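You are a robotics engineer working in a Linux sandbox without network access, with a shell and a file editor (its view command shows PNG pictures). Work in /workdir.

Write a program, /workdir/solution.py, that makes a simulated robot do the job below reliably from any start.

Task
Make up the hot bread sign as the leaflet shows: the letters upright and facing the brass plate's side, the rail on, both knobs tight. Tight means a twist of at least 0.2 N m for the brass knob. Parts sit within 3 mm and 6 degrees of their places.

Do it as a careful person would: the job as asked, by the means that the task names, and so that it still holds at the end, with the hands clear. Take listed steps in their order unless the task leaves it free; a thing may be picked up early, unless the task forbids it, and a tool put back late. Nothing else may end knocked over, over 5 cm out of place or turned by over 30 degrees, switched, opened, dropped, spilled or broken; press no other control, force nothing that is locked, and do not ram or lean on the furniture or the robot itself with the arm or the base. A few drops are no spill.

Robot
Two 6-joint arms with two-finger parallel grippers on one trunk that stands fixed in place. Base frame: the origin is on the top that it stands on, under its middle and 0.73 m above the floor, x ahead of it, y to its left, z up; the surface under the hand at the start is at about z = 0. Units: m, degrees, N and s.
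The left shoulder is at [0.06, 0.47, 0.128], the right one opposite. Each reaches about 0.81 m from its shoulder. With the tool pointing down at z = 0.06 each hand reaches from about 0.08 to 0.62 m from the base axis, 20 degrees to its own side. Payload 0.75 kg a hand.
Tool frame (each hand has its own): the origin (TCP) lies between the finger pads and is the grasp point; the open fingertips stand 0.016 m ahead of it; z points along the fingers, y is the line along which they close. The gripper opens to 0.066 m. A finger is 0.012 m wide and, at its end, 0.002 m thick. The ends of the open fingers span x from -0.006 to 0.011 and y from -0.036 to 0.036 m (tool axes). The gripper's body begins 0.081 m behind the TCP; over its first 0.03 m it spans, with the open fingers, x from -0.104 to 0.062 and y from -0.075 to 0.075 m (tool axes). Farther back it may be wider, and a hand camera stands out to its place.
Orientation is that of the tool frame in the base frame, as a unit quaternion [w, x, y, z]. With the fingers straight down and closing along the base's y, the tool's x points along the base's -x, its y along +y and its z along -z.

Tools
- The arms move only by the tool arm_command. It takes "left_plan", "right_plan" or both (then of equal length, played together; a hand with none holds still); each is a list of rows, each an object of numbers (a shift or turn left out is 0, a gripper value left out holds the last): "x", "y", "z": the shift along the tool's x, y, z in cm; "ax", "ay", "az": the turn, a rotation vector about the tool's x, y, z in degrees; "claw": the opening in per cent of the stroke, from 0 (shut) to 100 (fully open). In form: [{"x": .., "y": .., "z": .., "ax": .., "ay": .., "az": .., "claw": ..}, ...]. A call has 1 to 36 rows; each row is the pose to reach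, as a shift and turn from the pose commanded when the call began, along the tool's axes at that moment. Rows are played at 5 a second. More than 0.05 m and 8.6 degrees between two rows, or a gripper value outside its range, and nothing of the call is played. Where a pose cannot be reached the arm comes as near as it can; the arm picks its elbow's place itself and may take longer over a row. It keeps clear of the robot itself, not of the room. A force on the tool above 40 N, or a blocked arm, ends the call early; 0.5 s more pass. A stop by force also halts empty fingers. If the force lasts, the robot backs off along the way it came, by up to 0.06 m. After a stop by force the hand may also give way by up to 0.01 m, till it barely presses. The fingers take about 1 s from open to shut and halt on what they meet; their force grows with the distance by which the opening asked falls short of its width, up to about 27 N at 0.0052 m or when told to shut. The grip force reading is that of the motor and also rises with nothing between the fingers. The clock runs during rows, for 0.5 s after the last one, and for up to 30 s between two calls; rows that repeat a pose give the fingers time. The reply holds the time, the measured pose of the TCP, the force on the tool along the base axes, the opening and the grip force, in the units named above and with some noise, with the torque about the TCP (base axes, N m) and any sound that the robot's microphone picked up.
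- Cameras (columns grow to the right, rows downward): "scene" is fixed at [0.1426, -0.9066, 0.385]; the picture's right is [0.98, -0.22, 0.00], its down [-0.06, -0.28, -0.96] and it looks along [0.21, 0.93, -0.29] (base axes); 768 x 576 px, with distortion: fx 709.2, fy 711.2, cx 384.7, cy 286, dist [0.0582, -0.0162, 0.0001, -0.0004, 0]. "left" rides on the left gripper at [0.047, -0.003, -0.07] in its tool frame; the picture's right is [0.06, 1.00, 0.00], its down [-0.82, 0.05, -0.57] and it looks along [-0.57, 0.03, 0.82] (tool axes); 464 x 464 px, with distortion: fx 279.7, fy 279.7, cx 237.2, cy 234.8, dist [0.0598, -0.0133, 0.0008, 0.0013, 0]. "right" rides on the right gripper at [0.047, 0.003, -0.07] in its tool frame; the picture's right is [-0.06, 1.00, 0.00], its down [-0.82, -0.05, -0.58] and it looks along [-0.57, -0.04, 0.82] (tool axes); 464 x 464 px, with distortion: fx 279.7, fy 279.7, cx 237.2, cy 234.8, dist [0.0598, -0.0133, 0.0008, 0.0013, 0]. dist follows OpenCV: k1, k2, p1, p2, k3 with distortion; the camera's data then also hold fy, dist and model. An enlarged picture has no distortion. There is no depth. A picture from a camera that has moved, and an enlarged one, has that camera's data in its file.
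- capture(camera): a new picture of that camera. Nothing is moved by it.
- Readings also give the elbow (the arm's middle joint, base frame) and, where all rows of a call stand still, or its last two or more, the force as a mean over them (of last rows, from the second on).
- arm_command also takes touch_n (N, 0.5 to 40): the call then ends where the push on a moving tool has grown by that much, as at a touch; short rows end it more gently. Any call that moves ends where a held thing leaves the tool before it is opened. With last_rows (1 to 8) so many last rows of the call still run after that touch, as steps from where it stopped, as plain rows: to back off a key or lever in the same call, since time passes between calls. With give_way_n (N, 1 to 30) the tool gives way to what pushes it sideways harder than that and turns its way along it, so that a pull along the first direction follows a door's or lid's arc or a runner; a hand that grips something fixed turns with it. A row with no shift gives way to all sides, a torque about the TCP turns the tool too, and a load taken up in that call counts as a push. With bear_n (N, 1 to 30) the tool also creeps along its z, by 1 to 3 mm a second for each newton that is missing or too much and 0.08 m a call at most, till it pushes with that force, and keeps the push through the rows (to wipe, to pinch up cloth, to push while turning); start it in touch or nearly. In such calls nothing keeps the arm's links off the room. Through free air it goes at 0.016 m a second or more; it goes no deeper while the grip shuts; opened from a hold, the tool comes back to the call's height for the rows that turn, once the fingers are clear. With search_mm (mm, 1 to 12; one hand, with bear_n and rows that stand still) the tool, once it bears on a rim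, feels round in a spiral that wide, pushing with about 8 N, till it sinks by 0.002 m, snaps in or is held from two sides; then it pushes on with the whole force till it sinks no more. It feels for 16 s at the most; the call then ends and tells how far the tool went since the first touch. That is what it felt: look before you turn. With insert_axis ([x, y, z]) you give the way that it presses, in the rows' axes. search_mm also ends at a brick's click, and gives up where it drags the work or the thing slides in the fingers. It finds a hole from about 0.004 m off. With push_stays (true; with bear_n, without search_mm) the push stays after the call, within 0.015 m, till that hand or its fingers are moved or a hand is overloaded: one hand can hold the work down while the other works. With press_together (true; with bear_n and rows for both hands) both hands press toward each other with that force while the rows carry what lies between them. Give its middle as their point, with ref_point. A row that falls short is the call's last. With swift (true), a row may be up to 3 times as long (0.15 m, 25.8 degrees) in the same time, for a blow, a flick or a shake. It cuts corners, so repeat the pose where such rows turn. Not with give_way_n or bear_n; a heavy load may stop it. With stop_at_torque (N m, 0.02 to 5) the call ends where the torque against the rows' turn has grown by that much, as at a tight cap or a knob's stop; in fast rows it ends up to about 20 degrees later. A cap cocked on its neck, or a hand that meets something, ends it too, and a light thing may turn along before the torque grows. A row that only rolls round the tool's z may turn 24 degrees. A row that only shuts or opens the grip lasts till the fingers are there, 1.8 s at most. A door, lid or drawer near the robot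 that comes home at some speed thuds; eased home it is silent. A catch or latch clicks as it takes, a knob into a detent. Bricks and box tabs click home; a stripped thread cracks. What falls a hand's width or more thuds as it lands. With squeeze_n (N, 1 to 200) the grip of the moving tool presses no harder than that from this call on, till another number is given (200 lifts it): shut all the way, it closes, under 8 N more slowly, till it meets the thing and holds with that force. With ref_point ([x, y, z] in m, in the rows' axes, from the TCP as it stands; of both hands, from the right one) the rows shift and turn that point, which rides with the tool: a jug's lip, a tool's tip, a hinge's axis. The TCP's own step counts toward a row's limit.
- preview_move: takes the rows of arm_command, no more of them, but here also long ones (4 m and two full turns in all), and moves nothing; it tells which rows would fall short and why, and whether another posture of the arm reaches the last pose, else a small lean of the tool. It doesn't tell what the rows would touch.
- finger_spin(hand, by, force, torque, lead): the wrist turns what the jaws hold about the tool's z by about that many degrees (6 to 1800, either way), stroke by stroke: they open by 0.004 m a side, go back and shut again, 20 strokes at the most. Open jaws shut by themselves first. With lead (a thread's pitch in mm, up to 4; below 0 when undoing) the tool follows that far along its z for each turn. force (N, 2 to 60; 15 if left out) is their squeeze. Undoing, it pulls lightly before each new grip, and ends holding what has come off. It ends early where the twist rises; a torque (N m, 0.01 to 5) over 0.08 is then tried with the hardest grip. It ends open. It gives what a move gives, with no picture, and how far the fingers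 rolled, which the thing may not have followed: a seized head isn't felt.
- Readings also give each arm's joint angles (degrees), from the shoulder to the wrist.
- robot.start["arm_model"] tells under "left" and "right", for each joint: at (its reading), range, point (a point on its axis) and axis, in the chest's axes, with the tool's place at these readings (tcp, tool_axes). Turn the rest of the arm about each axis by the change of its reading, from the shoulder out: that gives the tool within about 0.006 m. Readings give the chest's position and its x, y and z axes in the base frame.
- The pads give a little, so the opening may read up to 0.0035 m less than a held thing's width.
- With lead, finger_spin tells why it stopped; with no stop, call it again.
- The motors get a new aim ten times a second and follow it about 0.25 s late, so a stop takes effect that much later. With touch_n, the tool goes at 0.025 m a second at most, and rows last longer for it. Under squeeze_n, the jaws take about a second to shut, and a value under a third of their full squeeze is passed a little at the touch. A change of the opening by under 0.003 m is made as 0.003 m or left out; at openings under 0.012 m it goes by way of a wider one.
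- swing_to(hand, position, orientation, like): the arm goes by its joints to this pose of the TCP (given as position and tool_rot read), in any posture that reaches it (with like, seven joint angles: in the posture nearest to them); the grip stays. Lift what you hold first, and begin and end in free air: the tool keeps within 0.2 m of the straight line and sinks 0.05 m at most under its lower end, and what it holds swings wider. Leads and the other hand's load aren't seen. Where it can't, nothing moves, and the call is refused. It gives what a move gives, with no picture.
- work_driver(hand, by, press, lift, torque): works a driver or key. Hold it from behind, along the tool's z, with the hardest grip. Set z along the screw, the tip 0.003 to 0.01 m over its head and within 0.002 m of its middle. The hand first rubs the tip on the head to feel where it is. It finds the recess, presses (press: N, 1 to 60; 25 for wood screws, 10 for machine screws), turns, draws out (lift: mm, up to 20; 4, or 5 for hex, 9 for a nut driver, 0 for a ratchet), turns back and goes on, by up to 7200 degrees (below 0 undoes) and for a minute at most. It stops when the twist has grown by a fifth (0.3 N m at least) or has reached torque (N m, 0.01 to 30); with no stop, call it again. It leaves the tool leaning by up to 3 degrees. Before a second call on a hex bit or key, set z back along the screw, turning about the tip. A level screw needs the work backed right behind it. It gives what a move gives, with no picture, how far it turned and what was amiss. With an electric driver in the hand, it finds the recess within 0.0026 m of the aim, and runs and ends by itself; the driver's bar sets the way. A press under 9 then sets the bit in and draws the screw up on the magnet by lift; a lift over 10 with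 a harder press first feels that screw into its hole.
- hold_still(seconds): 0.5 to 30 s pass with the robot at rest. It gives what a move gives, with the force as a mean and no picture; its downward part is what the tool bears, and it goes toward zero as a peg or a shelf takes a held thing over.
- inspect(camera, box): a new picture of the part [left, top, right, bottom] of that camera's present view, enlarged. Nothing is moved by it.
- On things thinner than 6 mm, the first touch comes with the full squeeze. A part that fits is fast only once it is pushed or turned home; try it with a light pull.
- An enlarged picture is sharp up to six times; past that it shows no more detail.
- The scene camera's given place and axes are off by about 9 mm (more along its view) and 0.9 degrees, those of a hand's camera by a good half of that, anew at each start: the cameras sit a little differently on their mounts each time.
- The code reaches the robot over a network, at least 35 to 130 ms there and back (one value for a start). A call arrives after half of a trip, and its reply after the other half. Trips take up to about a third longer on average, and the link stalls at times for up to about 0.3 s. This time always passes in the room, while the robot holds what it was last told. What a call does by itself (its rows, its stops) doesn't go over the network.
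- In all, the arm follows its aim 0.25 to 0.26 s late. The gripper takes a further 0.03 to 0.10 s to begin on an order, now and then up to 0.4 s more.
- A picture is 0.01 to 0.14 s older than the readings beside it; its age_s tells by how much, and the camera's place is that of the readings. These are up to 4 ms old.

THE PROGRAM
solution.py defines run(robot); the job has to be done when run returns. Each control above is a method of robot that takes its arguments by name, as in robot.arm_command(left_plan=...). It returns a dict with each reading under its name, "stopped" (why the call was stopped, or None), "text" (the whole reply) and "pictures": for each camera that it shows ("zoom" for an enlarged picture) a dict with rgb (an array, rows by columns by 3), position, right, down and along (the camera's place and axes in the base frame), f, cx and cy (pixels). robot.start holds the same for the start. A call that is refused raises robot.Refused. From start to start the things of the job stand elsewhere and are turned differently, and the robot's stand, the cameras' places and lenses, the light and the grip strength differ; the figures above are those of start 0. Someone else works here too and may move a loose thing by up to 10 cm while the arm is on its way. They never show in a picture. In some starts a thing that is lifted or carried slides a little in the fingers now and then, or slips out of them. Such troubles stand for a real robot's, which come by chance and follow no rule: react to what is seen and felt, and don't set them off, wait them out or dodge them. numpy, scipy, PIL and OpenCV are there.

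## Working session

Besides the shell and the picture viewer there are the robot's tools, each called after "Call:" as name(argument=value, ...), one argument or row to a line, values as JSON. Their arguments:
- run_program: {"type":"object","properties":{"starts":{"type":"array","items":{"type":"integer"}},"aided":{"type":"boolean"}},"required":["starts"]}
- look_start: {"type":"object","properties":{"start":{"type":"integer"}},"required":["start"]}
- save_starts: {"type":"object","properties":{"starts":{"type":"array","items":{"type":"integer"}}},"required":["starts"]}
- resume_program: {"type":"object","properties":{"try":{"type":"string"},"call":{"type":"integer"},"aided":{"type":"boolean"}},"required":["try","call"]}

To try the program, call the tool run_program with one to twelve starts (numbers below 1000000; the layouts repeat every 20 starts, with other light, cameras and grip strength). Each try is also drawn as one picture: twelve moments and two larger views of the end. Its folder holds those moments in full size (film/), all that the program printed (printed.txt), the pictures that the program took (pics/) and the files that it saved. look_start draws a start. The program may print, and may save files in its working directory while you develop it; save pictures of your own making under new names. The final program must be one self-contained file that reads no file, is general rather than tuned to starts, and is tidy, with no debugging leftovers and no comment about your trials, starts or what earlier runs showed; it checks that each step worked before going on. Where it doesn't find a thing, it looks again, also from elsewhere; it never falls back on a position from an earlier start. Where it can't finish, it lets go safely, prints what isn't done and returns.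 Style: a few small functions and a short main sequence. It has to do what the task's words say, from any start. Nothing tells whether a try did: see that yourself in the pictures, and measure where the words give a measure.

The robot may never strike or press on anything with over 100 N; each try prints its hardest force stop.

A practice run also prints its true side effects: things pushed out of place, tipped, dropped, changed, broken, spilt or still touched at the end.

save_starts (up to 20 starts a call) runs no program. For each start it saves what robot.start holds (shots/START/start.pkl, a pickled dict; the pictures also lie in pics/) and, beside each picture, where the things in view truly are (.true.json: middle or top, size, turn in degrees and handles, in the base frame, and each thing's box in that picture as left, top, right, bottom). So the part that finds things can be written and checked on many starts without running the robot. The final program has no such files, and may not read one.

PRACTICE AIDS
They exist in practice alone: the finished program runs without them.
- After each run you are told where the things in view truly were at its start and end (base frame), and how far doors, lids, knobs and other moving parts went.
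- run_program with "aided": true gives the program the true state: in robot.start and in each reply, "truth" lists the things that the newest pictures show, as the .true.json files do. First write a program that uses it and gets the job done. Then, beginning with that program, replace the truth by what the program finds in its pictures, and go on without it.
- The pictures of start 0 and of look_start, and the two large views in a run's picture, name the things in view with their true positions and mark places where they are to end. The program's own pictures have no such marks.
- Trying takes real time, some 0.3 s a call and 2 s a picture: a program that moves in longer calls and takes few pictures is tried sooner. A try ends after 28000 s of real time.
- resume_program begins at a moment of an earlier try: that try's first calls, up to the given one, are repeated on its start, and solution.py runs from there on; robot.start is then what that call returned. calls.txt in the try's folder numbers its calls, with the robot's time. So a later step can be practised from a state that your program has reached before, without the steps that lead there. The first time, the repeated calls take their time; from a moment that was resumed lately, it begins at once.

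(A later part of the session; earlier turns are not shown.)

```bash
cd /workdir && cat build.sh && wc -l src/*.py && cat src/p1_math.py src/p2_shapes.py
```

```text
#!/bin/bash
# build.sh [experiment]  -> dev solution.py ; build.sh final -> clean
cd /workdir
if [ "$1" = final ]; then cat src/p[0-9]_*.py > solution.py
else cat src/p[0-9]_*.py src/log.py ${1:+src/$1.py} src/dev.py > solution.py; fi
python3 -c "import solution"
   112 src/dev.py
     1 src/e0.py
    37 src/e1.py
    16 src/e10.py
    18 src/e11.py
     8 src/e12.py
    17 src/e13.py
    25 src/e14.py
    47 src/e15.py
    24 src/e16.py
    22 src/e17.py
    39 src/e2.py
    48 src/e3.py
    20 src/e4.py
     7 src/e5.py
    46 src/e6.py
    36 src/e7.py
    17 src/e8.py
    16 src/e9.py
    76 src/kin.py
    17 src/log.py
    15 src/mv0.py
   203 src/p1_math.py
   273 src/p2_shapes.py
   204 src/p3_arm.py
   254 src/p4_world.py
   169 src/p5_plan.py
   202 src/p6_find.py
   370 src/p7_job.py
    40 src/seed.py
   109 src/vis0.py
  2488 total
"""Makes up the hot bread sign: nine letter tiles, the rail, two knobs.

The hand cameras fit the known outlines of the parts. One Kalman filter turns these fits into the
places of the parts and the errors of both arms, and every grip and every seat is steered by it.
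"""
from collections import Counter, namedtuple
from contextlib import suppress
from functools import lru_cache
from itertools import permutations, product

import cv2
import numpy as np
from scipy.spatial import ConvexHull
from scipy.spatial.transform import Rotation

rad, deg, norm, inv = np.radians, np.degrees, np.linalg.norm, np.linalg.inv
MM = 0.001


class Trouble(Exception):
    """A step did not go as planned."""


# ---------------------------------------------------------------- poses

def pose(p=(0, 0, 0), r=(0, 0, 0)):
    T, r = np.eye(4), np.asarray(r, float)
    T[:3, :3] = r if r.ndim == 2 else cv2.Rodrigues(r)[0]
    T[:3, 3] = p
    return T


def shift(x=0.0, y=0.0, z=0.0):
    """A shift in mm."""
    return pose(np.array([x, y, z]) * MM)


def turn(x=0.0, y=0.0, z=0.0):
    """A turn in degrees."""
    return pose(r=rad([x, y, z]))


def apply(T, points):
    return np.asarray(points) @ T[:3, :3].T + T[:3, 3]


def rotvec(T):
    return Rotation.from_matrix(T[:3, :3]).as_rotvec()


def twist(x):
    """The pose reached by the small screw motion x (shift, then rotation vector)."""
    return pose(pose(r=x[3:] / 2)[:3, :3] @ x[:3], x[3:])


def untwist(T):
    r = rotvec(T)
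    return np.r_[pose(r=-r / 2)[:3, :3] @ T[:3, 3], r]


def between(A, B, part):
    D = inv(A) @ B
    return A @ pose(D[:3, 3] * part, rotvec(D) * part)


def downward(x, y, z, yaw, tilt=0):
    """Tool pose with the fingers down and the camera looking toward yaw; tilt swings the fingers that way."""
    return shift(x, y, z) @ turn(z=yaw) @ turn(y=180 - tilt)


def heading(T):
    return deg(np.arctan2(T[1, 0], T[0, 0]))


def rolled(T, like):
    """The pose T, turned about a level axis until the same side is up as in the other pose."""
    axis = np.cross(like[2, :3], T[2, :3])
    return T @ pose(r=axis / (norm(axis) + 1e-9) * np.arctan2(norm(axis), like[2, :3] @ T[2, :3]))


def spread(mm, degrees):
    """Covariance of a pose from its standard deviations."""
    return np.diag(np.r_[np.broadcast_to(mm, 3) * MM, rad(np.broadcast_to(degrees, 3))] ** 2)


def carried(T, cov):
    """Rewrites the covariance of a pose from the frame T into the frame that T is given in."""
    R = T[:3, :3]
    A = np.block([[R, np.cross(T[:3, 3], R.T).T], [np.zeros((3, 3)), R]])
    return A @ cov @ A.T


# ---------------------------------------------------------------- kinematics

SIDE = {"left": 1, "right": -1}
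ELBOW, FOREARM, HAND = np.array([0.05955, 0, 0.3]), 0.3, 0.1997
UPPER, CRANK, STRETCH = norm(ELBOW), np.arctan2(ELBOW[0], ELBOW[2]), 0.602


def shoulder(side):
    return np.array([0.06, 0.47 * SIDE[side], 0.128])


def forward(side, q):
    return (pose(shoulder(side), (0, 0, q[0])) @ pose(r=(0, q[1], 0)) @ pose(ELBOW, (0, q[2], 0))
            @ pose((FOREARM, 0, 0), (q[3], 0, 0)) @ pose(r=(0, q[4] + np.pi / 2, 0))
            @ pose((0, 0, HAND), (0, 0, q[5])))


def wrist(side, T):
    return T[:3, 3] - HAND * T[:3, 2] - shoulder(side)


def inverse(side, T, most=UPPER + FOREARM - 1e-6):
    """Joint angles for a tool pose; the wrist comes no farther from the shoulder than the most given."""
    w = wrist(side, T)
    d = np.clip(norm(w), 0.05, most)
    waist = np.arctan2(w[1], w[0])
    lean = np.arctan2(norm(w[:2]), w[2]) - np.arccos((UPPER**2 + d**2 - FOREARM**2) / (2 * UPPER * d)) - CRANK
    bend = np.arccos((d**2 - UPPER**2 - FOREARM**2) / (2 * UPPER * FOREARM)) + CRANK - np.pi / 2
    R = pose(r=(0, -lean - bend, 0)) @ pose(r=(0, 0, -waist)) @ T
    return np.array([waist, lean, bend, np.arctan2(R[1, 2], -R[2, 2]), np.arccos(np.clip(R[0, 2], -1, 1)),
                     np.arctan2(R[0, 1], -R[0, 0])])


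def gravity(q):
    """Rough torque (N m) of the arm's own weight on each joint."""
    hand = 0.5 * (np.cos(q[1] + q[2]) * np.cos(q[4]) - np.sin(q[1] + q[2]) * np.sin(q[4]) * np.cos(q[3]))
    fore = 2.96 * np.cos(q[1] + q[2]) + hand
    return np.array([0, 5.6 * np.sin(q[1] + CRANK) + fore, fore, -0.5 * np.sin(q[3]) * np.sin(q[4]), hand, 0])


# ---------------------------------------------------------------- estimation

class Unknown:
    """Six uncertain numbers: a pose, or one value for each joint."""

    def __init__(self, value):
        self.value = value

    def move(self, x):
        self.value = self.value @ twist(x) if self.value.ndim == 2 else self.value + x


class Belief:
    """Kalman filter over a changing set of unknowns."""

    def __init__(self):
        self.items, self.cov = [], np.zeros((0, 0))

    def rows(self, item):
        k = 6 * self.items.index(item)
        return slice(k, k + 6)

    def loosen(self, item, cov):
        if item not in self.items:
            self.items.append(item)
            self.cov = np.pad(self.cov, (0, 6))
        self.cov[self.rows(item), self.rows(item)] += cov

    def fix(self, item):
        if item in self.items:
            self.cov = np.delete(np.delete(self.cov, self.rows(item), 0), self.rows(item), 1)
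            self.items.remove(item)

    def checkpoint(self):
        """Gives a function that brings the belief back to what it is now."""
        items, values, cov = list(self.items), [item.value for item in self.items], self.cov.copy()

        def undo():
            self.items, self.cov = list(items), cov.copy()
            for item, value in zip(items, values):
                item.value = value

        return undo

    def fade(self, item, keep, cov):
        """Forgets a part of what is known about a small pose error."""
        item.value = twist(keep * untwist(item.value))
        self.cov[self.rows(item)] *= keep
        self.cov[:, self.rows(item)] *= keep
        self.loosen(item, (1 - keep**2) * cov)

    def slope(self, model):
        back, columns = inv(model()), []
        for item, x in product(self.items, np.eye(6) * 1e-5):
            kept = item.value
            item.move(x)
            D = model() @ back
            columns.append(np.r_[D[:3, 3], D[2, 1], D[0, 2], D[1, 0]] / 1e-5)
            item.value = kept
        return np.array(columns).T

    def correct(self, model, J, fitted, information):
        """Takes over a pose that was fitted with this belief as its prior."""
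        S = J @ self.cov @ J.T + 1e-12 * np.eye(6)
        gain = self.cov @ J.T @ inv(S)
        for _ in range(3):
            x = gain @ untwist(fitted @ inv(model()))
            for item in self.items:
                item.move(x[self.rows(item)])
        self.cov -= gain @ (S - inv(inv(S) + information)) @ gain.T
        self.cov = (self.cov + self.cov.T) / 2


# ---------------------------------------------------------------- shapes (sizes in mm)

# Two ways in which the colour may change outward across an edge, each as weights of red, green and blue.
WOOD, HOLE = (-0.2, 0.6, 0.6, -2.0, 1.5, 0.7), (-1.8, 1.3, 0.9, 1.0, -0.3, -1.0)
IVORY, BRASS = (-2.0, -1.0, 4.1, 0.0, -0.7, -0.7), (-0.3, -1.35, 1.8, 0.0, -1.0, 0.0)
DARK, PAPER = (0.5, 0.3, 0.2) * 2, (-0.5, -0.5, -0.3) * 2
POINT, TANGENT, OUTWARD, FACE_A, FACE_B = (slice(k, k + 3) for k in range(0, 15, 3))
TONE = slice(15, 21)


def edge(a, b, outward, faces, tone, step):
    """Samples along an edge. It shows where just one of its two faces looks toward the camera."""
    a, b = np.array(a, float), np.array(b, float)
    count = max(1, round(norm((b - a) / step)))
    points = a + np.outer((np.arange(count) + 0.7) / (count + 0.4), b - a)
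    return np.c_[points * MM, np.tile([*(b - a) / norm(b - a), *outward, *faces[0], *faces[1], *tone], (count, 1))]


def mark(corners, normal, tone, step=3, rim=False):
    """A closed outline on a face. A rim shows only where the wall below it does."""
    corners, out = np.array(corners, float), []
    for a, b in zip(corners, np.roll(corners, 1, 0)):
        outward = np.cross(b - a, normal) / norm(b - a)
        outward *= np.sign(outward @ (a - corners.mean(0)))
        out.append(edge(a, b, outward, (6 * outward - normal if rim else normal, (0, 0, 0)), tone, step))
    return np.vstack(out)


def box(x, y, z):
    return list(product(x, y, z))


def oblong(x, y, z, half_x, half_y):
    return [(x + i * half_x, y + j * half_y, z) for i, j in ((-1, -1), (1, -1), (1, 1), (-1, 1))]


def rings(x, *profile, count=24):
    return [(x + r * np.cos(a), r * np.sin(a), z) for r, z in profile for a in np.arange(count) * 2 * np.pi / count]


class Shape:
    """Convex solids, each given as (corners, tone), and marks on them."""

    def __init__(self, solids, marks=(), step=5):
        self.solids, edges = [], list(marks)
        for corners, tone in solids:
            hull = ConvexHull(corners)
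            normals = hull.equations[:, :3]
            self.solids.append(np.unique(hull.equations.round(5), axis=0) * (1, 1, 1, MM))
            for i, k in product(range(len(normals)), range(3)):
                j = hull.neighbors[i, k]
                if i < j and normals[i] @ normals[j] < 0.999:
                    ends = hull.points[np.delete(hull.simplices[i], k)]
                    edges.append(edge(*ends, normals[i] + normals[j], normals[[i, j]], tone, step))
        self.edges = np.vstack(edges)
        points = self.edges[:, POINT]
        self.points = points[np.unique((points / 0.008).round(), axis=0, return_index=True)[1]]
        self.middle, self.size = (points.min(0) + points.max(0)) / 2, np.ptp(points, axis=0)

    def gaps(self, points):
        """About how far each point is from the shape, up to 0.05 m."""
        out = np.full(points.shape[:-1], 0.05)
        near = (np.abs(points - self.middle) < self.size / 2 + 0.05).all(-1)
        for planes in self.solids if near.any() else ():
            out[near] = np.minimum(out[near], (points[near] @ planes[:, :3].T + planes[:, 3]).max(1))
        return out

    def lying(self, *turns):
        """For each turn, the pose in which the shape lies on the table with its middle over the origin."""
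        return [pose((*-apply(T, self.middle)[:2], -apply(T, self.edges[:, POINT])[:, 2].min())) @ T for T in turns]

    def hides(self, points, eye):
        hidden = np.zeros(len(points), bool)
        for planes in self.solids:
            start, end = (p @ planes[:, :3].T + planes[:, 3] + 0.2 * MM for p in (points, eye))
            crossing = start / (start - end + 1e-12)
            hidden |= np.where(end < start, crossing, 0).max(1) < np.where(end < start, 1, crossing).min(1)
        return hidden


# Each part has x along its length, its front toward -y and its underside at z = 0.
WORD = "PÃOQUENTE"
SLOT_X = [36 * (k - 4) + (11 if k > 2 else -11) for k in range(9)]
RACK_SEATS = [(x, y, z) for y, z in ((-30, 6), (30, 26)) for x in (-46, 0, 46)]
POST_X, BASE_TOP, SLOT_FLOOR, POST_SHOULDER, RAIL_TOP, POST_TIP, REST_TOP = 192, 28, 16, 69.5, 85.5, 96.5, 18

# The letters as lines of x, z pairs.
STROKES = {"A": [(-8, -11, 0, 13, 8, -11), (-5, -4, 5, -4)], "F": [(8, 11, -8, 11, -8, -11), (-8, 0, 5, 0)],
           "N": [(-8, -11, -8, 11, 8, -11, 8, 11)], "P": [(-8, -11, -8, 11, 4, 11, 8, 5, 4, -1, -8, -1)],
           "O": [(0, 11, 6, 8, 9, 0, 6, -8, 0, -11, -6, -8, -9, 0, -6, 8, 0, 11)],
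           "T": [(-8, 11, 8, 11), (0, 11, 0, -11)], "U": [(-8, 11, -8, -5, -4, -11, 4, -11, 8, -5, 8, 11)]}
STROKES |= {letter: STROKES[like] + [line] for letter, like, line in (
    ("Ã", "A", (-6, 16, -2, 18, 2, 16, 6, 18)), ("E", "F", (-8, -11, 8, -11)), ("Q", "O", (2, -4, 10, -13)),
    ("R", "P", (1, -1, 8, -12)))}

BASE = Shape([(box((-212, 212), (-38, 38), (1.4, BASE_TOP)), WOOD)]
             + [(rings(s * POST_X, (7, BASE_TOP), (7, POST_SHOULDER)), BRASS) for s in (-1, 1)]
             + [(rings(s * POST_X, (2.95, POST_SHOULDER), (2.95, 95.3), (1.9, POST_TIP), count=12), BRASS)
                for s in (-1, 1)],
             [mark(oblong(x, 0, BASE_TOP, 16.3, 4.3), (0, 0, 1), DARK) for x in SLOT_X])
RACK = Shape([(box((-74, 74), (-60, 0), (0, 16)), WOOD), (box((-74, 74), (0, 60), (0, 36)), WOOD)])
RACK.edges = RACK.edges[np.abs(RACK.edges[:, 1]) > MM]
TILE = Shape([(box((-16, 16), (-2.8, 2.8), (1.2, 56.8)) + box((-14.8, 14.8), (-4, 4), (1.2, 56.8))
               + box((-14.8, 14.8), (-2.8, 2.8), (0, 58)), IVORY)], step=(2.2, 0.8, 2.2))
RAIL = Shape([(box((-208, 208), (-13, 13), (0, 16)), WOOD)],
             [mark(rings(s * POST_X, (3.6, 8 + 8 * up), count=16), (0, 0, up), HOLE)
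              for s, up in product((-1, 1), repeat=2)], step=4)
REST = Shape([(box((-130, 130), (-35, 35), (0, 6)), WOOD)]
             + [(box((110 * s, 124 * s), (-35, 35), (5, REST_TOP)), WOOD) for s in (-1, 1)])
KNOB = Shape([(rings(0, (8, 0), (8, 9)), BRASS),
              (rings(0, (12.6, 8), (12.6, 19.7), (8, 23.8), (4.5, 25.3), (1, 25.8)), BRASS)],
             [mark(rings(0, (12.05, 20.1)), (0, 0, 1), DARK, 1.7, rim=True), mark(rings(0, (3.3, 0)), (0, 0, -1), DARK)],
             step=1.7)
SHEET = turn(x=60.5)
LEAFLET = Shape([([*apply(SHEET, oblong(0, 151, 0, 210, 151)), (-200, 150, 0), (200, 150, 0)], PAPER)],
                [mark(apply(SHEET, oblong(101 * k - 151.5, y, 0, 48.5, 64)), SHEET[:3, 2], PAPER, step=12)
                 for k, y in product(range(4), (74, 206))], step=12)
FIXTURES = Shape([(rings(0, (50, 0), (50, 45), (34, 105), count=12), DARK),
                  (rings(0, (22, 90), count=8) + rings(-130, (22, 500), count=8), DARK)]
                 + [(np.add(rings(60, (r, 0), (r, z), count=12), (0, y, 0)), DARK)
                    for y in (-470, 470) for r, z in ((104, 14), (60, 170))], step=15)
PALM_PARTS = [box((-30, 30), (-75, 75), (-112, -75)), box((-35, 35), (-38, 38), (-230, -75)),
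              box((-108, 0), (-24, 24), (-142, -93)), box((0, 63), (-12, 12), (-92, -66))]
PALM = np.vstack(PALM_PARTS) * MM


def finger_edges(width):
    out = []
    for s in (-1, 1):
        near, far, root, tip, back = ((x, s * (width / MM / 2 + y), z) for x, y, z in (
            (8.68, -0.16, 16), (-1.24, -0.16, 16), (-20.08, 5.11, -35), (8.9, 1.21, 16), (15.91, 17.34, -20)))
        for a, b, outward, step in ((near, far, (0, -s, 0), 1.2), (far, root, (0, -s, 0), 2.5), (tip, back, (1, 0, 0), 2)):
            out.append(edge(a, b, outward, np.zeros((2, 3)), DARK, step))
    return np.vstack(out)


def finger_corners(width, s):
    corners = np.array([(9, 0, 16), (-1.5, 0, 16), (9, 1.5, 16), (16.5, 18, -21), (16, 3.5, -21), (21, 22, -30),
                        (21, 4.5, -30), (-22, 5.5, -40), (-22, 25, -40), (21, 25, -50), (21, 6, -50),
                        (-32, 8, -70), (-32, 30, -70), (15, 8, -70), (15, 30, -70)]) * MM
    return (corners + (0, width / 2, 0)) * (1, s, 1)


@lru_cache(maxsize=None)
def hand_shape(width):
    fingers = [finger_corners(width, s) / MM for s in (-1, 1)]
    return Shape([(corners, DARK) for corners in fingers + PALM_PARTS], step=8)


# ---------------------------------------------------------------- pictures

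# The share of the edge samples in view that lie on an edge, their count, how far the correction x has moved
# them and how sure it is.
Fit = namedtuple("Fit", "share count moved x information")
ROUGH = 0.6 * MM
NO_FIT = Fit(0.0, 0, 0.0, np.zeros(6), np.zeros((6, 6)))


def evidence(fit):
    return (fit.share - 0.3) * fit.count


def merit(fit):
    """The farther a fit lies from what was expected, the better it has to be."""
    return fit.share - min(0.2, 20 * fit.moved)


class View:
    """One picture of a hand camera."""

    def __init__(self, picture):
        self.rgb = picture["rgb"].astype(np.float32)
        self.focal = np.array([picture["f"], picture.get("fy", picture["f"])])
        self.centre = np.array([picture["cx"], picture["cy"]])
        self.dist = picture.get("dist", np.zeros(5))
        axes = np.array([picture["right"], picture["down"], picture["along"]]).T
        self.reading = pose(picture["position"], Rotation.from_matrix(axes).as_matrix())
        self.clear = np.ones(self.rgb.shape[:2], np.uint8)

    def project(self, T, points):
        P = apply(T, points)
        x, y = (P[:, :2] / np.maximum(P[:, 2:], 1e-4)).T
        r = np.minimum(x * x + y * y, 2.0)
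        k1, k2, p1, p2, k3 = self.dist
        g = 1 + r * (k1 + r * (k2 + r * k3)) + 2 * (p1 * y.clip(-2, 2) + p2 * x.clip(-2, 2))
        return (np.c_[x * g + p2 * r, y * g + p1 * r] * self.focal + self.centre).clip(-9000, 9000)

    def blank(self, image, T, corners):
        """Zeroes the pixels that a convex body covers, with a margin."""
        ahead = corners[apply(T, corners)[:, 2] > 0.005]
        if len(ahead):
            outline = cv2.convexHull(self.project(T, ahead).astype(np.int32))
            cv2.fillConvexPoly(image, outline, 0)
            cv2.polylines(image, [outline], True, 0, 6)

    def shows(self, pixels):
        last = np.array(self.clear.shape[::-1]) - 1
        u, v = pixels.clip(0, last).round().astype(int).T
        return (pixels > 3).all(1) & (pixels < last - 3).all(1) & (self.clear[v, u] > 0)

    def colours(self, pixels):
        return cv2.remap(self.rgb, pixels.astype(np.float32), None, cv2.INTER_LINEAR, borderMode=cv2.BORDER_REPLICATE)

    def tints(self):
        """Hue and saturation of each pixel, with the marble top as white."""
        logs = np.log(cv2.GaussianBlur(self.rgb, (0, 0), 1) + 6)
        near = logs[:len(logs) // 3].reshape(-1, 3)
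        red, green, blue = np.moveaxis(logs - np.median(near[near[:, 1] >= np.median(near[:, 1])], 0), 2, 0)
        return deg(np.arctan2(green - blue, red - green)), np.hypot(green - blue, red - green) + 1e-6

    def match(self, T, edges, reach):
        """For each edge sample: the best edge pixel across it, the direction across, and how clear it is."""
        pixels = self.project(T, edges[:, POINT])
        along, out = (self.project(T, edges[:, POINT] + 1e-4 * edges[:, k]) - pixels for k in (TANGENT, OUTWARD))
        along /= norm(along, axis=1, keepdims=True) + 1e-12
        across = along[:, ::-1] * (-1, 1)
        across[(across * out).sum(1) < 0] *= -1
        steps = np.arange(-reach - 2, reach + 2.1, 0.5)
        line = pixels[:, None] + steps[:, None] * across[:, None]
        rgb = sum(self.colours(line + k * along[:, None]) for k in (-1, 0, 1)) / 3
        v = rgb @ edges[:, TONE].reshape(-1, 2, 3).transpose(0, 2, 1)
        rise = (v[:, 3:-1] + v[:, 4:] - v[:, 1:-3] - v[:, :-4]).max(2) / 3
        before, at, after = rise[:, :-2], rise[:, 1:-1], rise[:, 2:]
        strength = np.minimum(at / (rgb[:, 3:-3].mean(2) + 12), 0.25) * ((at >= before) & (at > after))
        best = np.arange(len(edges)), (strength * np.exp(-0.5 * (steps[3:-3] / reach) ** 2)).argmax(1)
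        fine = 0.25 * (after - before)[best] / np.maximum((2 * at - before - after)[best], 1e-6)
        offset = steps[3:-3][best[1]] + fine.clip(-0.5, 0.5)
        return pixels + offset[:, None] * across, across, ((strength[best] - 0.02) / 0.06).clip(0, 1)

    def fit(self, edges, prior, cov, x, reaches):
        """Pulls the pose twist(x) @ prior onto the picture."""
        stiffness = inv(cov)
        for reach in reaches:
            seen = edges[self.shows(self.project(twist(x) @ prior, edges[:, POINT]))]
            if len(seen) < 10:
                return NO_FIT
            hits, across, clarity = self.match(twist(x) @ prior, seen, reach)

            def gaps(y):
                return ((self.project(twist(y) @ prior, seen[:, POINT]) - hits) * across).sum(1)

            r, step = gaps(x), np.zeros(6)
            J = np.array([(gaps(x + d) - r) / 1e-5 for d in np.eye(6) * 1e-5]).T
            for softness in (1, 0.5, 0.3, 0.25):
                weight = 0.5 * clarity / (1 + ((r + J @ step) / max(softness * reach, 1.0)) ** 2) ** 2
                information = (J.T * weight) @ J
                step = -np.linalg.solve(information + stiffness, J.T @ (weight * r) + stiffness @ x)
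            x = x + step
        expected = apply(prior, seen[:, POINT])
        found = clarity * (np.abs(r + J @ step) < np.maximum(1.2, ROUGH * self.focal[0] / expected[:, 2]))
        crosswise = np.abs(seen[:, TANGENT][:, 0]) < 0.7
        share = min(found.mean(), found[crosswise].mean() + 0.25 if crosswise.sum() > 9 else 1) - 0.002 * x @ stiffness @ x
        return Fit(share, len(seen), norm(apply(twist(x), expected) - expected, axis=1).mean(), x, information)

    def search(self, outline, prior, cov, scatter):
        """Fits an outline, a function of the pose, from as many guesses as their scatter calls for."""
        edges = outline(prior)
        pixels = self.project(prior, edges[:, POINT])
        seen = self.shows(pixels)
        if seen.sum() < 10:
            return NO_FIT
        guesses = np.random.default_rng(0).normal(size=(120, 6)) @ np.linalg.cholesky(scatter).T
        guesses[0] = 0
        blur = np.mean([norm(self.project(twist(x) @ prior, edges[seen, POINT]) - pixels[seen], axis=1)
                        for x in guesses[1:9]])
        thinned = edges[::1 + seen.sum() // 200]
        best = max((self.fit(thinned, prior, cov, x, (10, 6, 3) if blur > 3 else (5, 3))
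                    for x in guesses[:1 + int(blur**2 / 4)]), key=evidence)
        for reach in (32, 20, 12) if blur > 6 else ():
            best = max(best, self.fit(thinned, prior, cov, best.x, (reach, reach, 10, 6, 3)), key=evidence)
        return self.fit(outline(twist(best.x) @ prior), prior, cov, best.x, (4, 3, 2))
```

```bash
cd /workdir && cat src/p3_arm.py src/p4_world.py
```

```text
# ---------------------------------------------------------------- arms

STROKE = 0.066
STIFFNESS = np.array([43, 265, 227, 78, 37, 10.4])
PLAY = spread(1, 0.25)


class Arm:
    """One arm: where its tool truly is, and which aims take it to a wanted pose."""

    def __init__(self, side, belief):
        self.side, self.belief = side, belief
        self.offset, self.flex = Unknown(np.zeros(6)), Unknown(np.zeros(6))
        self.stand, self.play, self.mount, self.grip = (Unknown(np.eye(4)) for _ in range(4))
        belief.loosen(self.stand, carried(pose(shoulder(side)), spread(2, 0.3)))
        belief.loosen(self.offset, np.diag(rad([1.3, 1.0, 1.3, 2.5, 2.5, 3.5]) ** 2))
        belief.loosen(self.flex, np.diag(rad([0.01, 0.08, 0.2, 0.5, 0.5, 0.01]) ** 2))
        belief.loosen(self.play, PLAY)
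        belief.loosen(self.mount, spread((3.5, 3.5, 7), 0.4))
        self.q = self.width = self.torque = self.aim = self.goal = self.lens = self.load = None
        self.knows_fingers = False
        self.drive, self.trim, self.push = np.zeros(6), np.zeros((2, 6)), np.zeros(3)

    def pose(self, q=None):
        q = self.q if q is None else q
        bent = q + self.offset.value + self.flex.value * gravity(q)
        return self.stand.value @ forward(self.side, bent) @ self.play.value

    def tip(self):
        """The pose of the part that the hand holds or is about to take; without one, that of the tool."""
        return self.pose() @ self.grip.value

    def joints(self, T):
        """The readings at which the tip truly has this pose."""
        tool = inv(self.stand.value) @ T @ inv(self.play.value @ self.grip.value)
        q = inverse(self.side, tool, STRETCH) - self.offset.value
        return q - self.flex.value * gravity(q)

    def read(self, reply):
        w, x, y, z = reply[self.side + "_tool_rot"]
        q = inverse(self.side, pose(reply[self.side + "_position"], Rotation.from_quat([x, y, z, w]).as_matrix()))
        if self.q is not None:
            self.belief.fade(self.play, np.exp(-norm(q - self.q)), PLAY)
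        self.q, self.width = q, reply[self.side + "_width"]
        self.torque = -forward(self.side, q)[:3, 2] @ reply[self.side + "_wrist_torque"]

    def lead(self, q):
        """How far the aim has to lie beyond q to make up for sag and for friction."""
        load = gravity(q)
        sag = rad([0, 0.17, 0.45, 0, 0, 0]) + rad([0, 0.195, 0, 0.5, 0.8, 0]) * load
        friction = rad([0.13, 0.58, 0.4, 0.14, 0.18, 0.22]) + rad([0, 0.1, 0, 0, 0, 0]) * np.abs(load)
        return friction * self.drive - sag + (self.trim * np.clip([self.drive, -self.drive], 0, 1)).sum(0)

    def aims(self, path, push=(0, 0, 0)):
        """Poses to command so that the joints follow this path while the fingertips come to push so hard (N)."""
        tips = [apply(forward(self.side, self.q + d), (0, 0, 0.04)) for d in np.eye(7, 6) * 1e-5]
        give = (np.array(tips[:6]) - tips[6]) / 1e-5 / STIFFNESS[:, None]
        self.drive, self.goal, out = np.zeros(6), self.q, []
        for q, force in zip(path, np.linspace(self.push, push, len(path) + 1)[1:]):
            self.drive, self.goal, self.push = (self.drive + (q - self.goal) / rad(0.08)).clip(-1, 1), q, force
            out.append(forward(self.side, q + self.lead(q) + give @ force))
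        return out

    def learn(self):
        """Corrects the lead by what the last move through free air fell short."""
        short = (self.goal - self.q).clip(-0.01, 0.01)
        self.trim += 0.15 * short * np.array([self.drive > 0.9, self.drive < -0.9])

    def way(self, T):
        """How far the tool has to go to bring the tip to T, with turns counted in."""
        D = inv(self.pose()) @ T @ inv(self.grip.value)
        return max(norm(D[:3, 3]), 0.2 * norm(rotvec(D)))

    def miss(self, T):
        """How many mm the part is off the pose T just beyond the fingertips, along the axes of T."""
        point = apply(inv(self.grip.value), (0, 0, 0.03))
        return (apply(inv(T) @ self.tip(), point) - point) / MM


def as_row(D, r=None):
    r = rotvec(D) if r is None else r
    return dict(zip(("x", "y", "z", "ax", "ay", "az"), map(float, [*D[:3, 3] * 100, *deg(r)])))


def row_length(D):
    """A move as a multiple of the longest row allowed."""
    only_rolls = np.allclose(D[:3, 2:], np.eye(4)[:3, 2:], atol=1e-9)
    return max(norm(D[:3, 3]) / 0.049, norm(rotvec(D)) / rad(23 if only_rolls else 8.4))


def subdivided(steps):
    """Puts rows in between so that no hand's row is too long; each step holds one pose for each hand."""
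    out = []
    for before, after in zip(steps, steps[1:]):
        count = int(max(row_length(inv(A) @ B) for A, B in zip(before, after))) + 1
        out += [[between(A, B, (k + 1) / count) for A, B in zip(before, after)] for k in range(count)]
    return out


class Rig:
    """Both arms and the calls that move them."""

    def __init__(self, robot, belief):
        self.robot = robot
        self.arms = [Arm(side, belief) for side in SIDE]
        self.call(lambda: robot.start)
        self.anchor(self.arms)

    def call(self, control, **arguments):
        try:
            reply = control(**arguments)
        except self.robot.Refused as refusal:
            raise Trouble(f"a call was refused: {refusal}") from None
        for arm in self.arms:
            arm.read(reply)
        return reply

    def anchor(self, arms):
        """Commands the present poses outright, since rows count from the commanded pose and their errors add up."""
        for arm in arms:
            arm.aim = arm.aims([arm.q])[0]
            x, y, z, w = Rotation.from_matrix(arm.aim[:3, :3]).as_quat().tolist()
            a, s = deg(arm.q).tolist(), -SIDE[arm.side]
            with suppress(Trouble):
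                self.call(self.robot.swing_to, hand=arm.side, position=arm.aim[:3, 3].tolist(),
                          orientation=[w, x, y, z], like=[s * a[0], a[1], 0, a[2] + 90, s * a[3], a[4], s * a[5]])

    def follow(self, paths, opening=None, push=None, **options):
        """Plays one joint path for each arm given. With push, even a nil one, the hands may be in touch."""
        count = max(map(len, paths.values()))
        aims = [[arm.aim] + arm.aims(path + path[-1:] * (count - len(path)), (0, 0, 0) if push is None else push)
                for arm, path in paths.items()]
        rows = subdivided(list(zip(*aims)))
        claw = {} if opening is None else {"claw": float(100 * opening / STROKE)}
        for k in range(0, len(rows), 36):
            for i, arm in enumerate(paths):
                options[arm.side + "_plan"] = [as_row(inv(arm.aim) @ row[i]) | claw for row in rows[k:k + 36]]
                arm.aim = rows[k:k + 36][-1][i]
            stopped = self.call(self.robot.arm_command, **options)["stopped"]
            if stopped:
                break
        if stopped or any(np.abs(arm.goal - arm.q).max() > rad(6) for arm in paths):
            self.anchor(paths)
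            raise Trouble(f"the arm fell short: {stopped}")
        for arm in paths if push is None else ():
            arm.learn()

    def glide(self, goals, step, **options):
        count = int(max(arm.way(T) for arm, T in goals.items()) / (step * MM)) + 1
        self.follow({arm: [arm.joints(between(arm.tip(), T, (k + 1) / count)) for k in range(count)]
                     for arm, T in goals.items()}, **options)

    def move(self, arms, T, step=20, **options):
        """Takes the tip of each arm straight to T, in rows of so many mm."""
        self.glide(dict.fromkeys(arms, T), step, **options)

    def lift(self, arms, by, step=20, **options):
        self.glide({arm: by @ arm.tip() for arm in arms}, step, **options)

    def back(self, arms, mm, T=None, **options):
        """Draws each hand back along its fingers, from where it is or from where its tip would be at T."""
        self.glide({arm: pose(-mm * MM * arm.pose()[:3, 2]) @ (arm.tip() if T is None else T) for arm in arms},
                   15, **options)

    def sweep(self, arm, T, **options):
        """Takes the tip to T by turning every joint about evenly, without a dip on the way."""
        end = arm.joints(T)
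        count = int(norm((end - arm.q) * (1.5, 1.3, 1, 1, 1, 1)) / rad(7)) + 2
        path = np.array([forward(arm.side, q) for q in np.linspace(arm.q, end, count)])
        path[:, 2, 3] = np.linspace(path[0, 2, 3], path[-1, 2, 3], count)
        self.follow({arm: [inverse(arm.side, P) for P in path[1:]]}, **options)
        self.anchor([arm])

    def clears_body(self, arm, T):
        """Asks whether the tool may go in to T, with a little to spare, without meeting the robot itself."""
        T = between(pose(T[:3, 3]), pose(shoulder(arm.side)), 0.03) @ shift(z=-5) @ pose(r=T[:3, :3])
        before, there = (arm.joints(T @ shift(z=z) @ arm.grip.value) for z in (-150, 0))
        rows, last = [], np.zeros(3)
        for q in (*np.linspace(arm.q, before, 5), there):
            D = inv(arm.aim) @ forward(arm.side, q)
            last = min(rotvec(D), rotvec(D) * (1 - 2 * np.pi / (norm(rotvec(D)) + 1e-9)), key=lambda r: norm(r - last))
            rows.append(as_row(D, last))
        return "fall short" not in self.robot.preview_move(**{arm.side + "_plan": rows})["text"]

    def settle(self, arms, T, within, tries=5):
        """Moves until each tip is within so many mm of T."""
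        for _ in range(tries):
            off = [arm for arm in arms if norm(arm.miss(T) / within) > 1 or arm.way(T) > 0.005]
            if off:
                self.move(off, T, step=8)

    def stay(self, arms, push=(0, 0, 0), **options):
        self.follow({arm: [arm.q] * 4 for arm in arms}, push=push, **options)

    def roll(self, arm, degrees):
        """Rolls the wrist alone."""
        rows = [{"az": float(a)} for a in np.linspace(0, degrees, int(abs(degrees) / 23.5) + 2)[1:]]
        arm.aim = arm.aim @ turn(z=degrees)
        stopped = self.call(self.robot.arm_command, **{arm.side + "_plan": rows})["stopped"]
        if stopped:
            self.anchor([arm])
            raise Trouble(f"the wrist was stopped: {stopped}")


# ---------------------------------------------------------------- the things on the table

ANY_YAW = range(0, 360, 30)


def holds_of(grips):
    """One-handed holds. A hold gives, for each hand, the tool's pose in the part's frame."""
    return [{side: grip} for grip in grips for side in SIDE]


def rail_grips(xs, rolls=(0, 90, 180, 270), ends=(0, 180)):
    """Grips from these sides of the rail, straight or tilted, with the lowest corner of the fingertips at x."""
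    return [turn(z=end) @ shift(z=8) @ turn(x=roll) @ downward(x, 0, -5.5, 0, tilt) @ shift(-9, 0, -16)
            for x, roll, end, tilt in product(xs, rolls, ends, (0, 30))]


def pinches(z, sides, yaws, beyond):
    """Grips from these sides of a small part, with the fingertips so many mm beyond the point z on its axis."""
    return [shift(z=z) @ side @ downward(0, 0, -beyond, yaw) @ shift(-3.7, 0, -16) for side in sides for yaw in yaws]


class Thing:
    """Something on the table (no holder), in another thing or in a hand.

    It is sought as a patch (length, width and height above the table) of its tint (hue, the hue's spread,
    saturation). Its rests are the poses in which it may lie there, leaning by so many degrees. Its flips look the
    same but for a mark on one face; marked() rates a picture of that face, above 1 where the mark is there.
    A small part that has gone astray may also lie in one of its tumbles, askew or on top of something.
    """
    name, shape, lean, flips, tumbles = "robot", FIXTURES, 0.05, [], []
    least_share, oriented, astray = 0.65, True, False

    def __init__(self):
        self.holder, self.place, self.last_pose, self.failed_holds = None, Unknown(None), None, []

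    def pose(self):
        return self.holder.pose() @ self.place.value if self.holder else self.place.value

    def centre(self):
        return apply(self.pose(), self.shape.middle)

    def root(self):
        return self.holder if isinstance(self.holder, Thing) else self

    def known(self):
        return self.root().place.value is not None

    def stances(self, place):
        return [place @ rest for rest in self.rests + (self.tumbles if self.astray else [])]

    def slack(self, mm, degrees):
        """The covariance of its pose where it lies on the table, shifted and turned by about so much."""
        return spread((mm, mm, 0.2 + rad(self.lean) * self.shape.size[0] / 4 / MM), (self.lean, self.lean, degrees))


class Base(Thing):
    name, shape, tint, patch = "base", BASE, (30, 12, 0.32), (424, 80, 22)
    rests = flips = [turn(), turn(z=180)]
    face, face_size, oriented = shift(0, -38, 14.5), (170, 26), False

    def stances(self, place):
        """Once its front is known, it may be pushed about but is not turned round."""
        return [T for T in super().stances(place) if not self.oriented or T[:3, 0] @ self.last_pose[:3, 0] > 0]

    def marked(self, rgb):
        red, green, blue = np.log(rgb + 6).T
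        yellow = 2 * green - red - blue
        return (np.median(yellow[70:-70, 14:-14]) - np.median(yellow[np.r_[:20, -20:0], 14:-14])) / 0.15


class Rack(Thing):
    name, shape, tint, patch = "letter rack", RACK, (54, 8, 0.39), (150, 122, 22)
    rests, least_share = RACK.lying(*(turn(z=yaw) for yaw in range(0, 360, 90))), 0.76


class Rest(Thing):
    name, shape, tint, patch = "rail rest", REST, (54, 8, 0.39), (260, 72, 6)
    rests = REST.lying(turn())


class Leaflet(Thing):
    name, shape, tint, patch = "leaflet", LEAFLET, (42, 20, 0.17), (290, 40, 141)
    rests, lean, least_share = [turn(z=yaw) @ shift(-50, -80) for yaw in (0, 180)], 1, 0.52


class Part(Thing):
    """A thing that goes into one of its seats in the base.

    From its hover above the seat's mouth it is aimed to within its aim; it is in once it has sunk by its depth,
    less its leeway (all in mm). A touch on the way may shift it in the fingers by its looseness.
    """
    lift, hover, aim, looseness = shift(z=60), 25, 0.6, None
    seats, handovers, dragging_holds = [], [], []


class Tile(Part):
    name, shape, tint, patch = "tile", TILE, (72, 22, 0.09), (58, 32, 8)
    rests, lean, least_share = TILE.lying(turn()), 2, 0.6
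    tumbles = TILE.lying(turn(y=90) @ turn(z=90), turn(y=90), turn(z=45), turn(z=90), turn(z=135))
    # Off the middle, a fingertip cannot wedge between the strokes of the raised letter.
    seating_holds = holds_of(downward(0, 0, 50.5, yaw, tilt) @ shift(x) for yaw in (0, 180)
                             for tilt, x in ((0, 1.3), (12, -5), (22, -3)))
    holds = seating_holds + holds_of(downward(0, 0, z, yaw + flip, tilt) @ shift(-3) for flip in (0, 180)
                                     for z, yaw, tilt in ((48, 0, -22), (58, 90, 0)))
    handovers = list(product(pinches(22, [turn(x=90), turn(x=-90)], (90, 270), 2)
                             + pinches(18, [turn(y=90), turn(y=-90), turn(y=180)], (0, 180), 2),
                             [downward(0, 0, 50.5, yaw) @ shift(1.3) for yaw in (0, 180)]))
    hover, aim, depth, leeway = 55, 0.45, BASE_TOP - SLOT_FLOOR, 5
    looseness = spread((0.3, 0.2, 0.5), (0.7, 1, 0.3))
    flips = [over @ turn(z=yaw) for over in (turn(), shift(z=58) @ turn(x=180)) for yaw in (0, 180)]
    face, face_size, letter = shift(0, -4, 32), (32, 44), None

    def marked(self, rgb):
        return letter_likeness(rgb, self.letter) / 0.7


class Rail(Part):
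    name, shape, tint, patch = "rail", RAIL, (34, 12, 0.36), (416, 28, 20)
    rests = RAIL.lying(turn(), turn(x=90)) + [shift(z=REST_TOP)]
    seating_holds = [{side: turn(z=yaw + 90 * SIDE[side]) @ downward(-x, 0, 18.5, 0) for side, x in zip(SIDE, xs)}
                     for yaw in (90, 270) for xs in product((152, 176, 194), repeat=2)]
    holds = seating_holds + holds_of(rail_grips([-4], [0]))
    dragging_holds = holds_of(rail_grips([-190, -140, 140, 190]))
    handovers = [(grip, turn(z=end) @ downward(18, 0, 18.5, yaw)) for end, yaw in product((0, 180), repeat=2)
                 for grip in rail_grips([-24], (90, 180, 270), [end])]
    lift, depth, leeway = shift(-40, 0, 120), POST_TIP - POST_SHOULDER, 2.5
    seats = [shift(z=POST_SHOULDER + 0.5) @ turn(z=yaw) for yaw in (0, 180)]
    flips, face, face_size, oriented = [turn(), shift(z=16) @ turn(x=180)], turn(x=90), (100, 30), False

    def marked(self, rgb):
        profile = np.log(rgb + 6).mean((1, 2))
        return np.abs(profile[4:] + profile[:-4] - 2 * profile[2:-2])[13:-13].max() / 0.25


class Knob(Part):
    name, shape, tint, patch = "knob", KNOB, (74, 7, 0.6), (24, 24, 14)
    rests, least_share = KNOB.lying(turn()), 0.72
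    tumbles = KNOB.lying(*(turn(z=yaw) @ turn(x=roll) for roll, step in ((75, 45), (155, 90)) for yaw in range(0, 360, step)))
    seating_holds = holds_of(downward(0, 0, 18, yaw) @ shift(x=-3) for yaw in ANY_YAW)
    turning_holds = holds_of(downward(0, 0, 19.5, yaw) for yaw in ANY_YAW)
    holds = seating_holds + holds_of(downward(0, 0, 14, yaw, tilt) @ shift(z=-7)
                                     for tilt, step in ((25, 30), (-20, 15), (-36, 10)) for yaw in range(0, 360, step))
    handovers = list(product(pinches(14, [turn(x=roll) for roll in (-90, -150, 180)], (90, 270), 5),
                             pinches(14, [turn()], (0, 180), 5)))
    depth, leeway, looseness = 5.5, 2, spread((0.3, 0.2, 0.5), (0.7, 3, 0.3))


PUSHED, SLIPPED = spread((8, 8, 0), (0, 0, 3)), spread((3, 0.7, 5), (2, 9, 2))
ASKEW = spread((0, 0, 15), 15)


class World:
    """What is known about the things, and the looking that keeps it true."""

    def __init__(self, robot):
        self.belief = Belief()
        self.rig = Rig(robot, self.belief)
        self.base, self.rail, self.rest, self.leaflet = Base(), Rail(), Rest(), Leaflet()
        self.racks, self.knobs, self.tiles = [Rack(), Rack()], [Knob(), Knob()], [Tile() for _ in range(12)]
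        self.things = [Thing(), self.base, self.rail, self.rest, self.leaflet, *self.racks, *self.knobs, *self.tiles]
        self.put(self.things[0], None, np.eye(4))
        for tile, (rack, seat) in zip(self.tiles, product(self.racks, RACK_SEATS)):
            self.put(tile, rack, shift(*seat))

    def poses(self, but=None):
        return {thing: thing.pose() for thing in self.things if thing.known() and thing is not but}

    def hidden(self, point, eye, but=None):
        return any(thing.shape.hides(apply(inv(T), [point]), apply(inv(T), eye)) for thing, T in self.poses(but).items())

    def put(self, thing, holder, place, cov=None):
        """Notes a thing's place; without cov it counts as exact."""
        self.belief.fix(thing.place)
        thing.holder, thing.place = holder, Unknown(place)
        if cov is not None:
            self.doubt(thing, cov)

    def lose(self, thing):
        thing.last_pose, thing.astray = thing.pose(), bool(thing.tumbles)
        thing.oriented &= thing is self.base or not thing.flips
        self.put(thing, None, None)

    def doubt(self, thing, cov):
        """Allows for a move along the holder's axes; in a hand, turns are about the grasp point."""
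        place = thing.place.value
        frame = inv(place) if isinstance(thing.holder, Arm) else pose(thing.shape.middle, place[:3, :3].T)
        self.belief.loosen(thing.place, carried(frame, cov))

    def look(self, arm, box=None):
        """A new picture, or an enlarged part of one; its camera() gives the best guess of where it was taken."""
        if box:
            view = View(self.rig.robot.inspect(camera=arm.side, box=box)["pictures"]["zoom"])
        else:
            view = View(self.rig.robot.capture(camera=arm.side)["pictures"][arm.side])
        if arm.lens is None:
            arm.lens = inv(forward(arm.side, arm.q)) @ view.reading
        q = arm.q = inverse(arm.side, view.reading @ inv(arm.lens))
        view.arm, view.camera = arm, lambda: arm.pose(q) @ arm.lens @ arm.mount.value
        if not arm.knows_fingers:
            fit, accept = self.measure(view, lambda: inv(arm.lens @ arm.mount.value), lambda T: finger_edges(arm.width))
            if fit.share > 0.7:
                accept()
                arm.knows_fingers = True
        if arm.load:
            arm.load.holder, arm.load.place = arm, arm.grip
        for hand in self.rig.arms:
            palm = [] if hand is arm else [np.multiply(corners, MM) for corners in PALM_PARTS]
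            for corners in [finger_corners(hand.width, s) for s in (-1, 1)] + palm:
                view.blank(view.clear, inv(view.camera()) @ hand.pose(), corners)
        return view

    def outline(self, thing, T):
        """The edge samples that a camera sees of a thing and of what sits snugly in it, in the thing's frame."""
        eye, out = inv(T)[:3, 3], []
        frames = {other: inv(thing.pose()) @ P for other, P in self.poses().items()}
        for part in [thing] + [tile for tile in self.tiles if tile.holder is thing]:
            E = part.shape.edges.copy()
            E[:, :15] = (E[:, :15].reshape(-1, 3) @ frames[part][:3, :3].T).reshape(-1, 15)
            E[:, POINT] += frames[part][:3, 3]
            a, b = (((eye - E[:, POINT]) * E[:, face]).sum(1) > 0 for face in (FACE_A, FACE_B))
            out.append(E[a != b])
        E = np.vstack(out)
        for other, frame in frames.items():
            E = E[~other.shape.hides(apply(inv(frame), E[:, POINT]), apply(inv(frame), eye))]
        return E

    def measure(self, view, model, outline, scatter=None):
        """Fits the pose that model() foretells. Gives the fit and a function that takes it into the belief."""
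        J, prior = self.belief.slope(model), model()
        cov = J @ self.belief.cov @ J.T + 1e-12 * np.eye(6)
        scatter = cov if scatter is None else carried(prior, scatter)
        fit = view.search(outline, prior, cov, scatter)
        return fit, lambda: self.belief.correct(model, J, twist(fit.x) @ prior, fit.information)

    def fit(self, view, thing, scatter=None):
        return self.measure(view, lambda: inv(view.camera()) @ thing.pose(), lambda T: self.outline(thing, T), scatter)

    def sees(self, view, thing):
        """Fits a thing in a fresh picture. Where it fits clearly better some way off, it has moved."""
        least = min(0.5, thing.least_share - 0.15)
        fit, accept = self.fit(view, thing)
        if fit.count and fit.share < 0.85:
            undo = self.belief.checkpoint()
            self.doubt(thing.root(), SLIPPED if isinstance(thing.holder, Arm) else PUSHED)
            wide, accept_wide = self.fit(view, thing)
            if merit(wide) > max(merit(fit), least) + 0.08 and evidence(wide) > evidence(fit) + 5:
                fit, accept = wide, accept_wide
            else:
                undo()
        if merit(fit) >= least:
            accept()
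        return merit(fit) >= least
```

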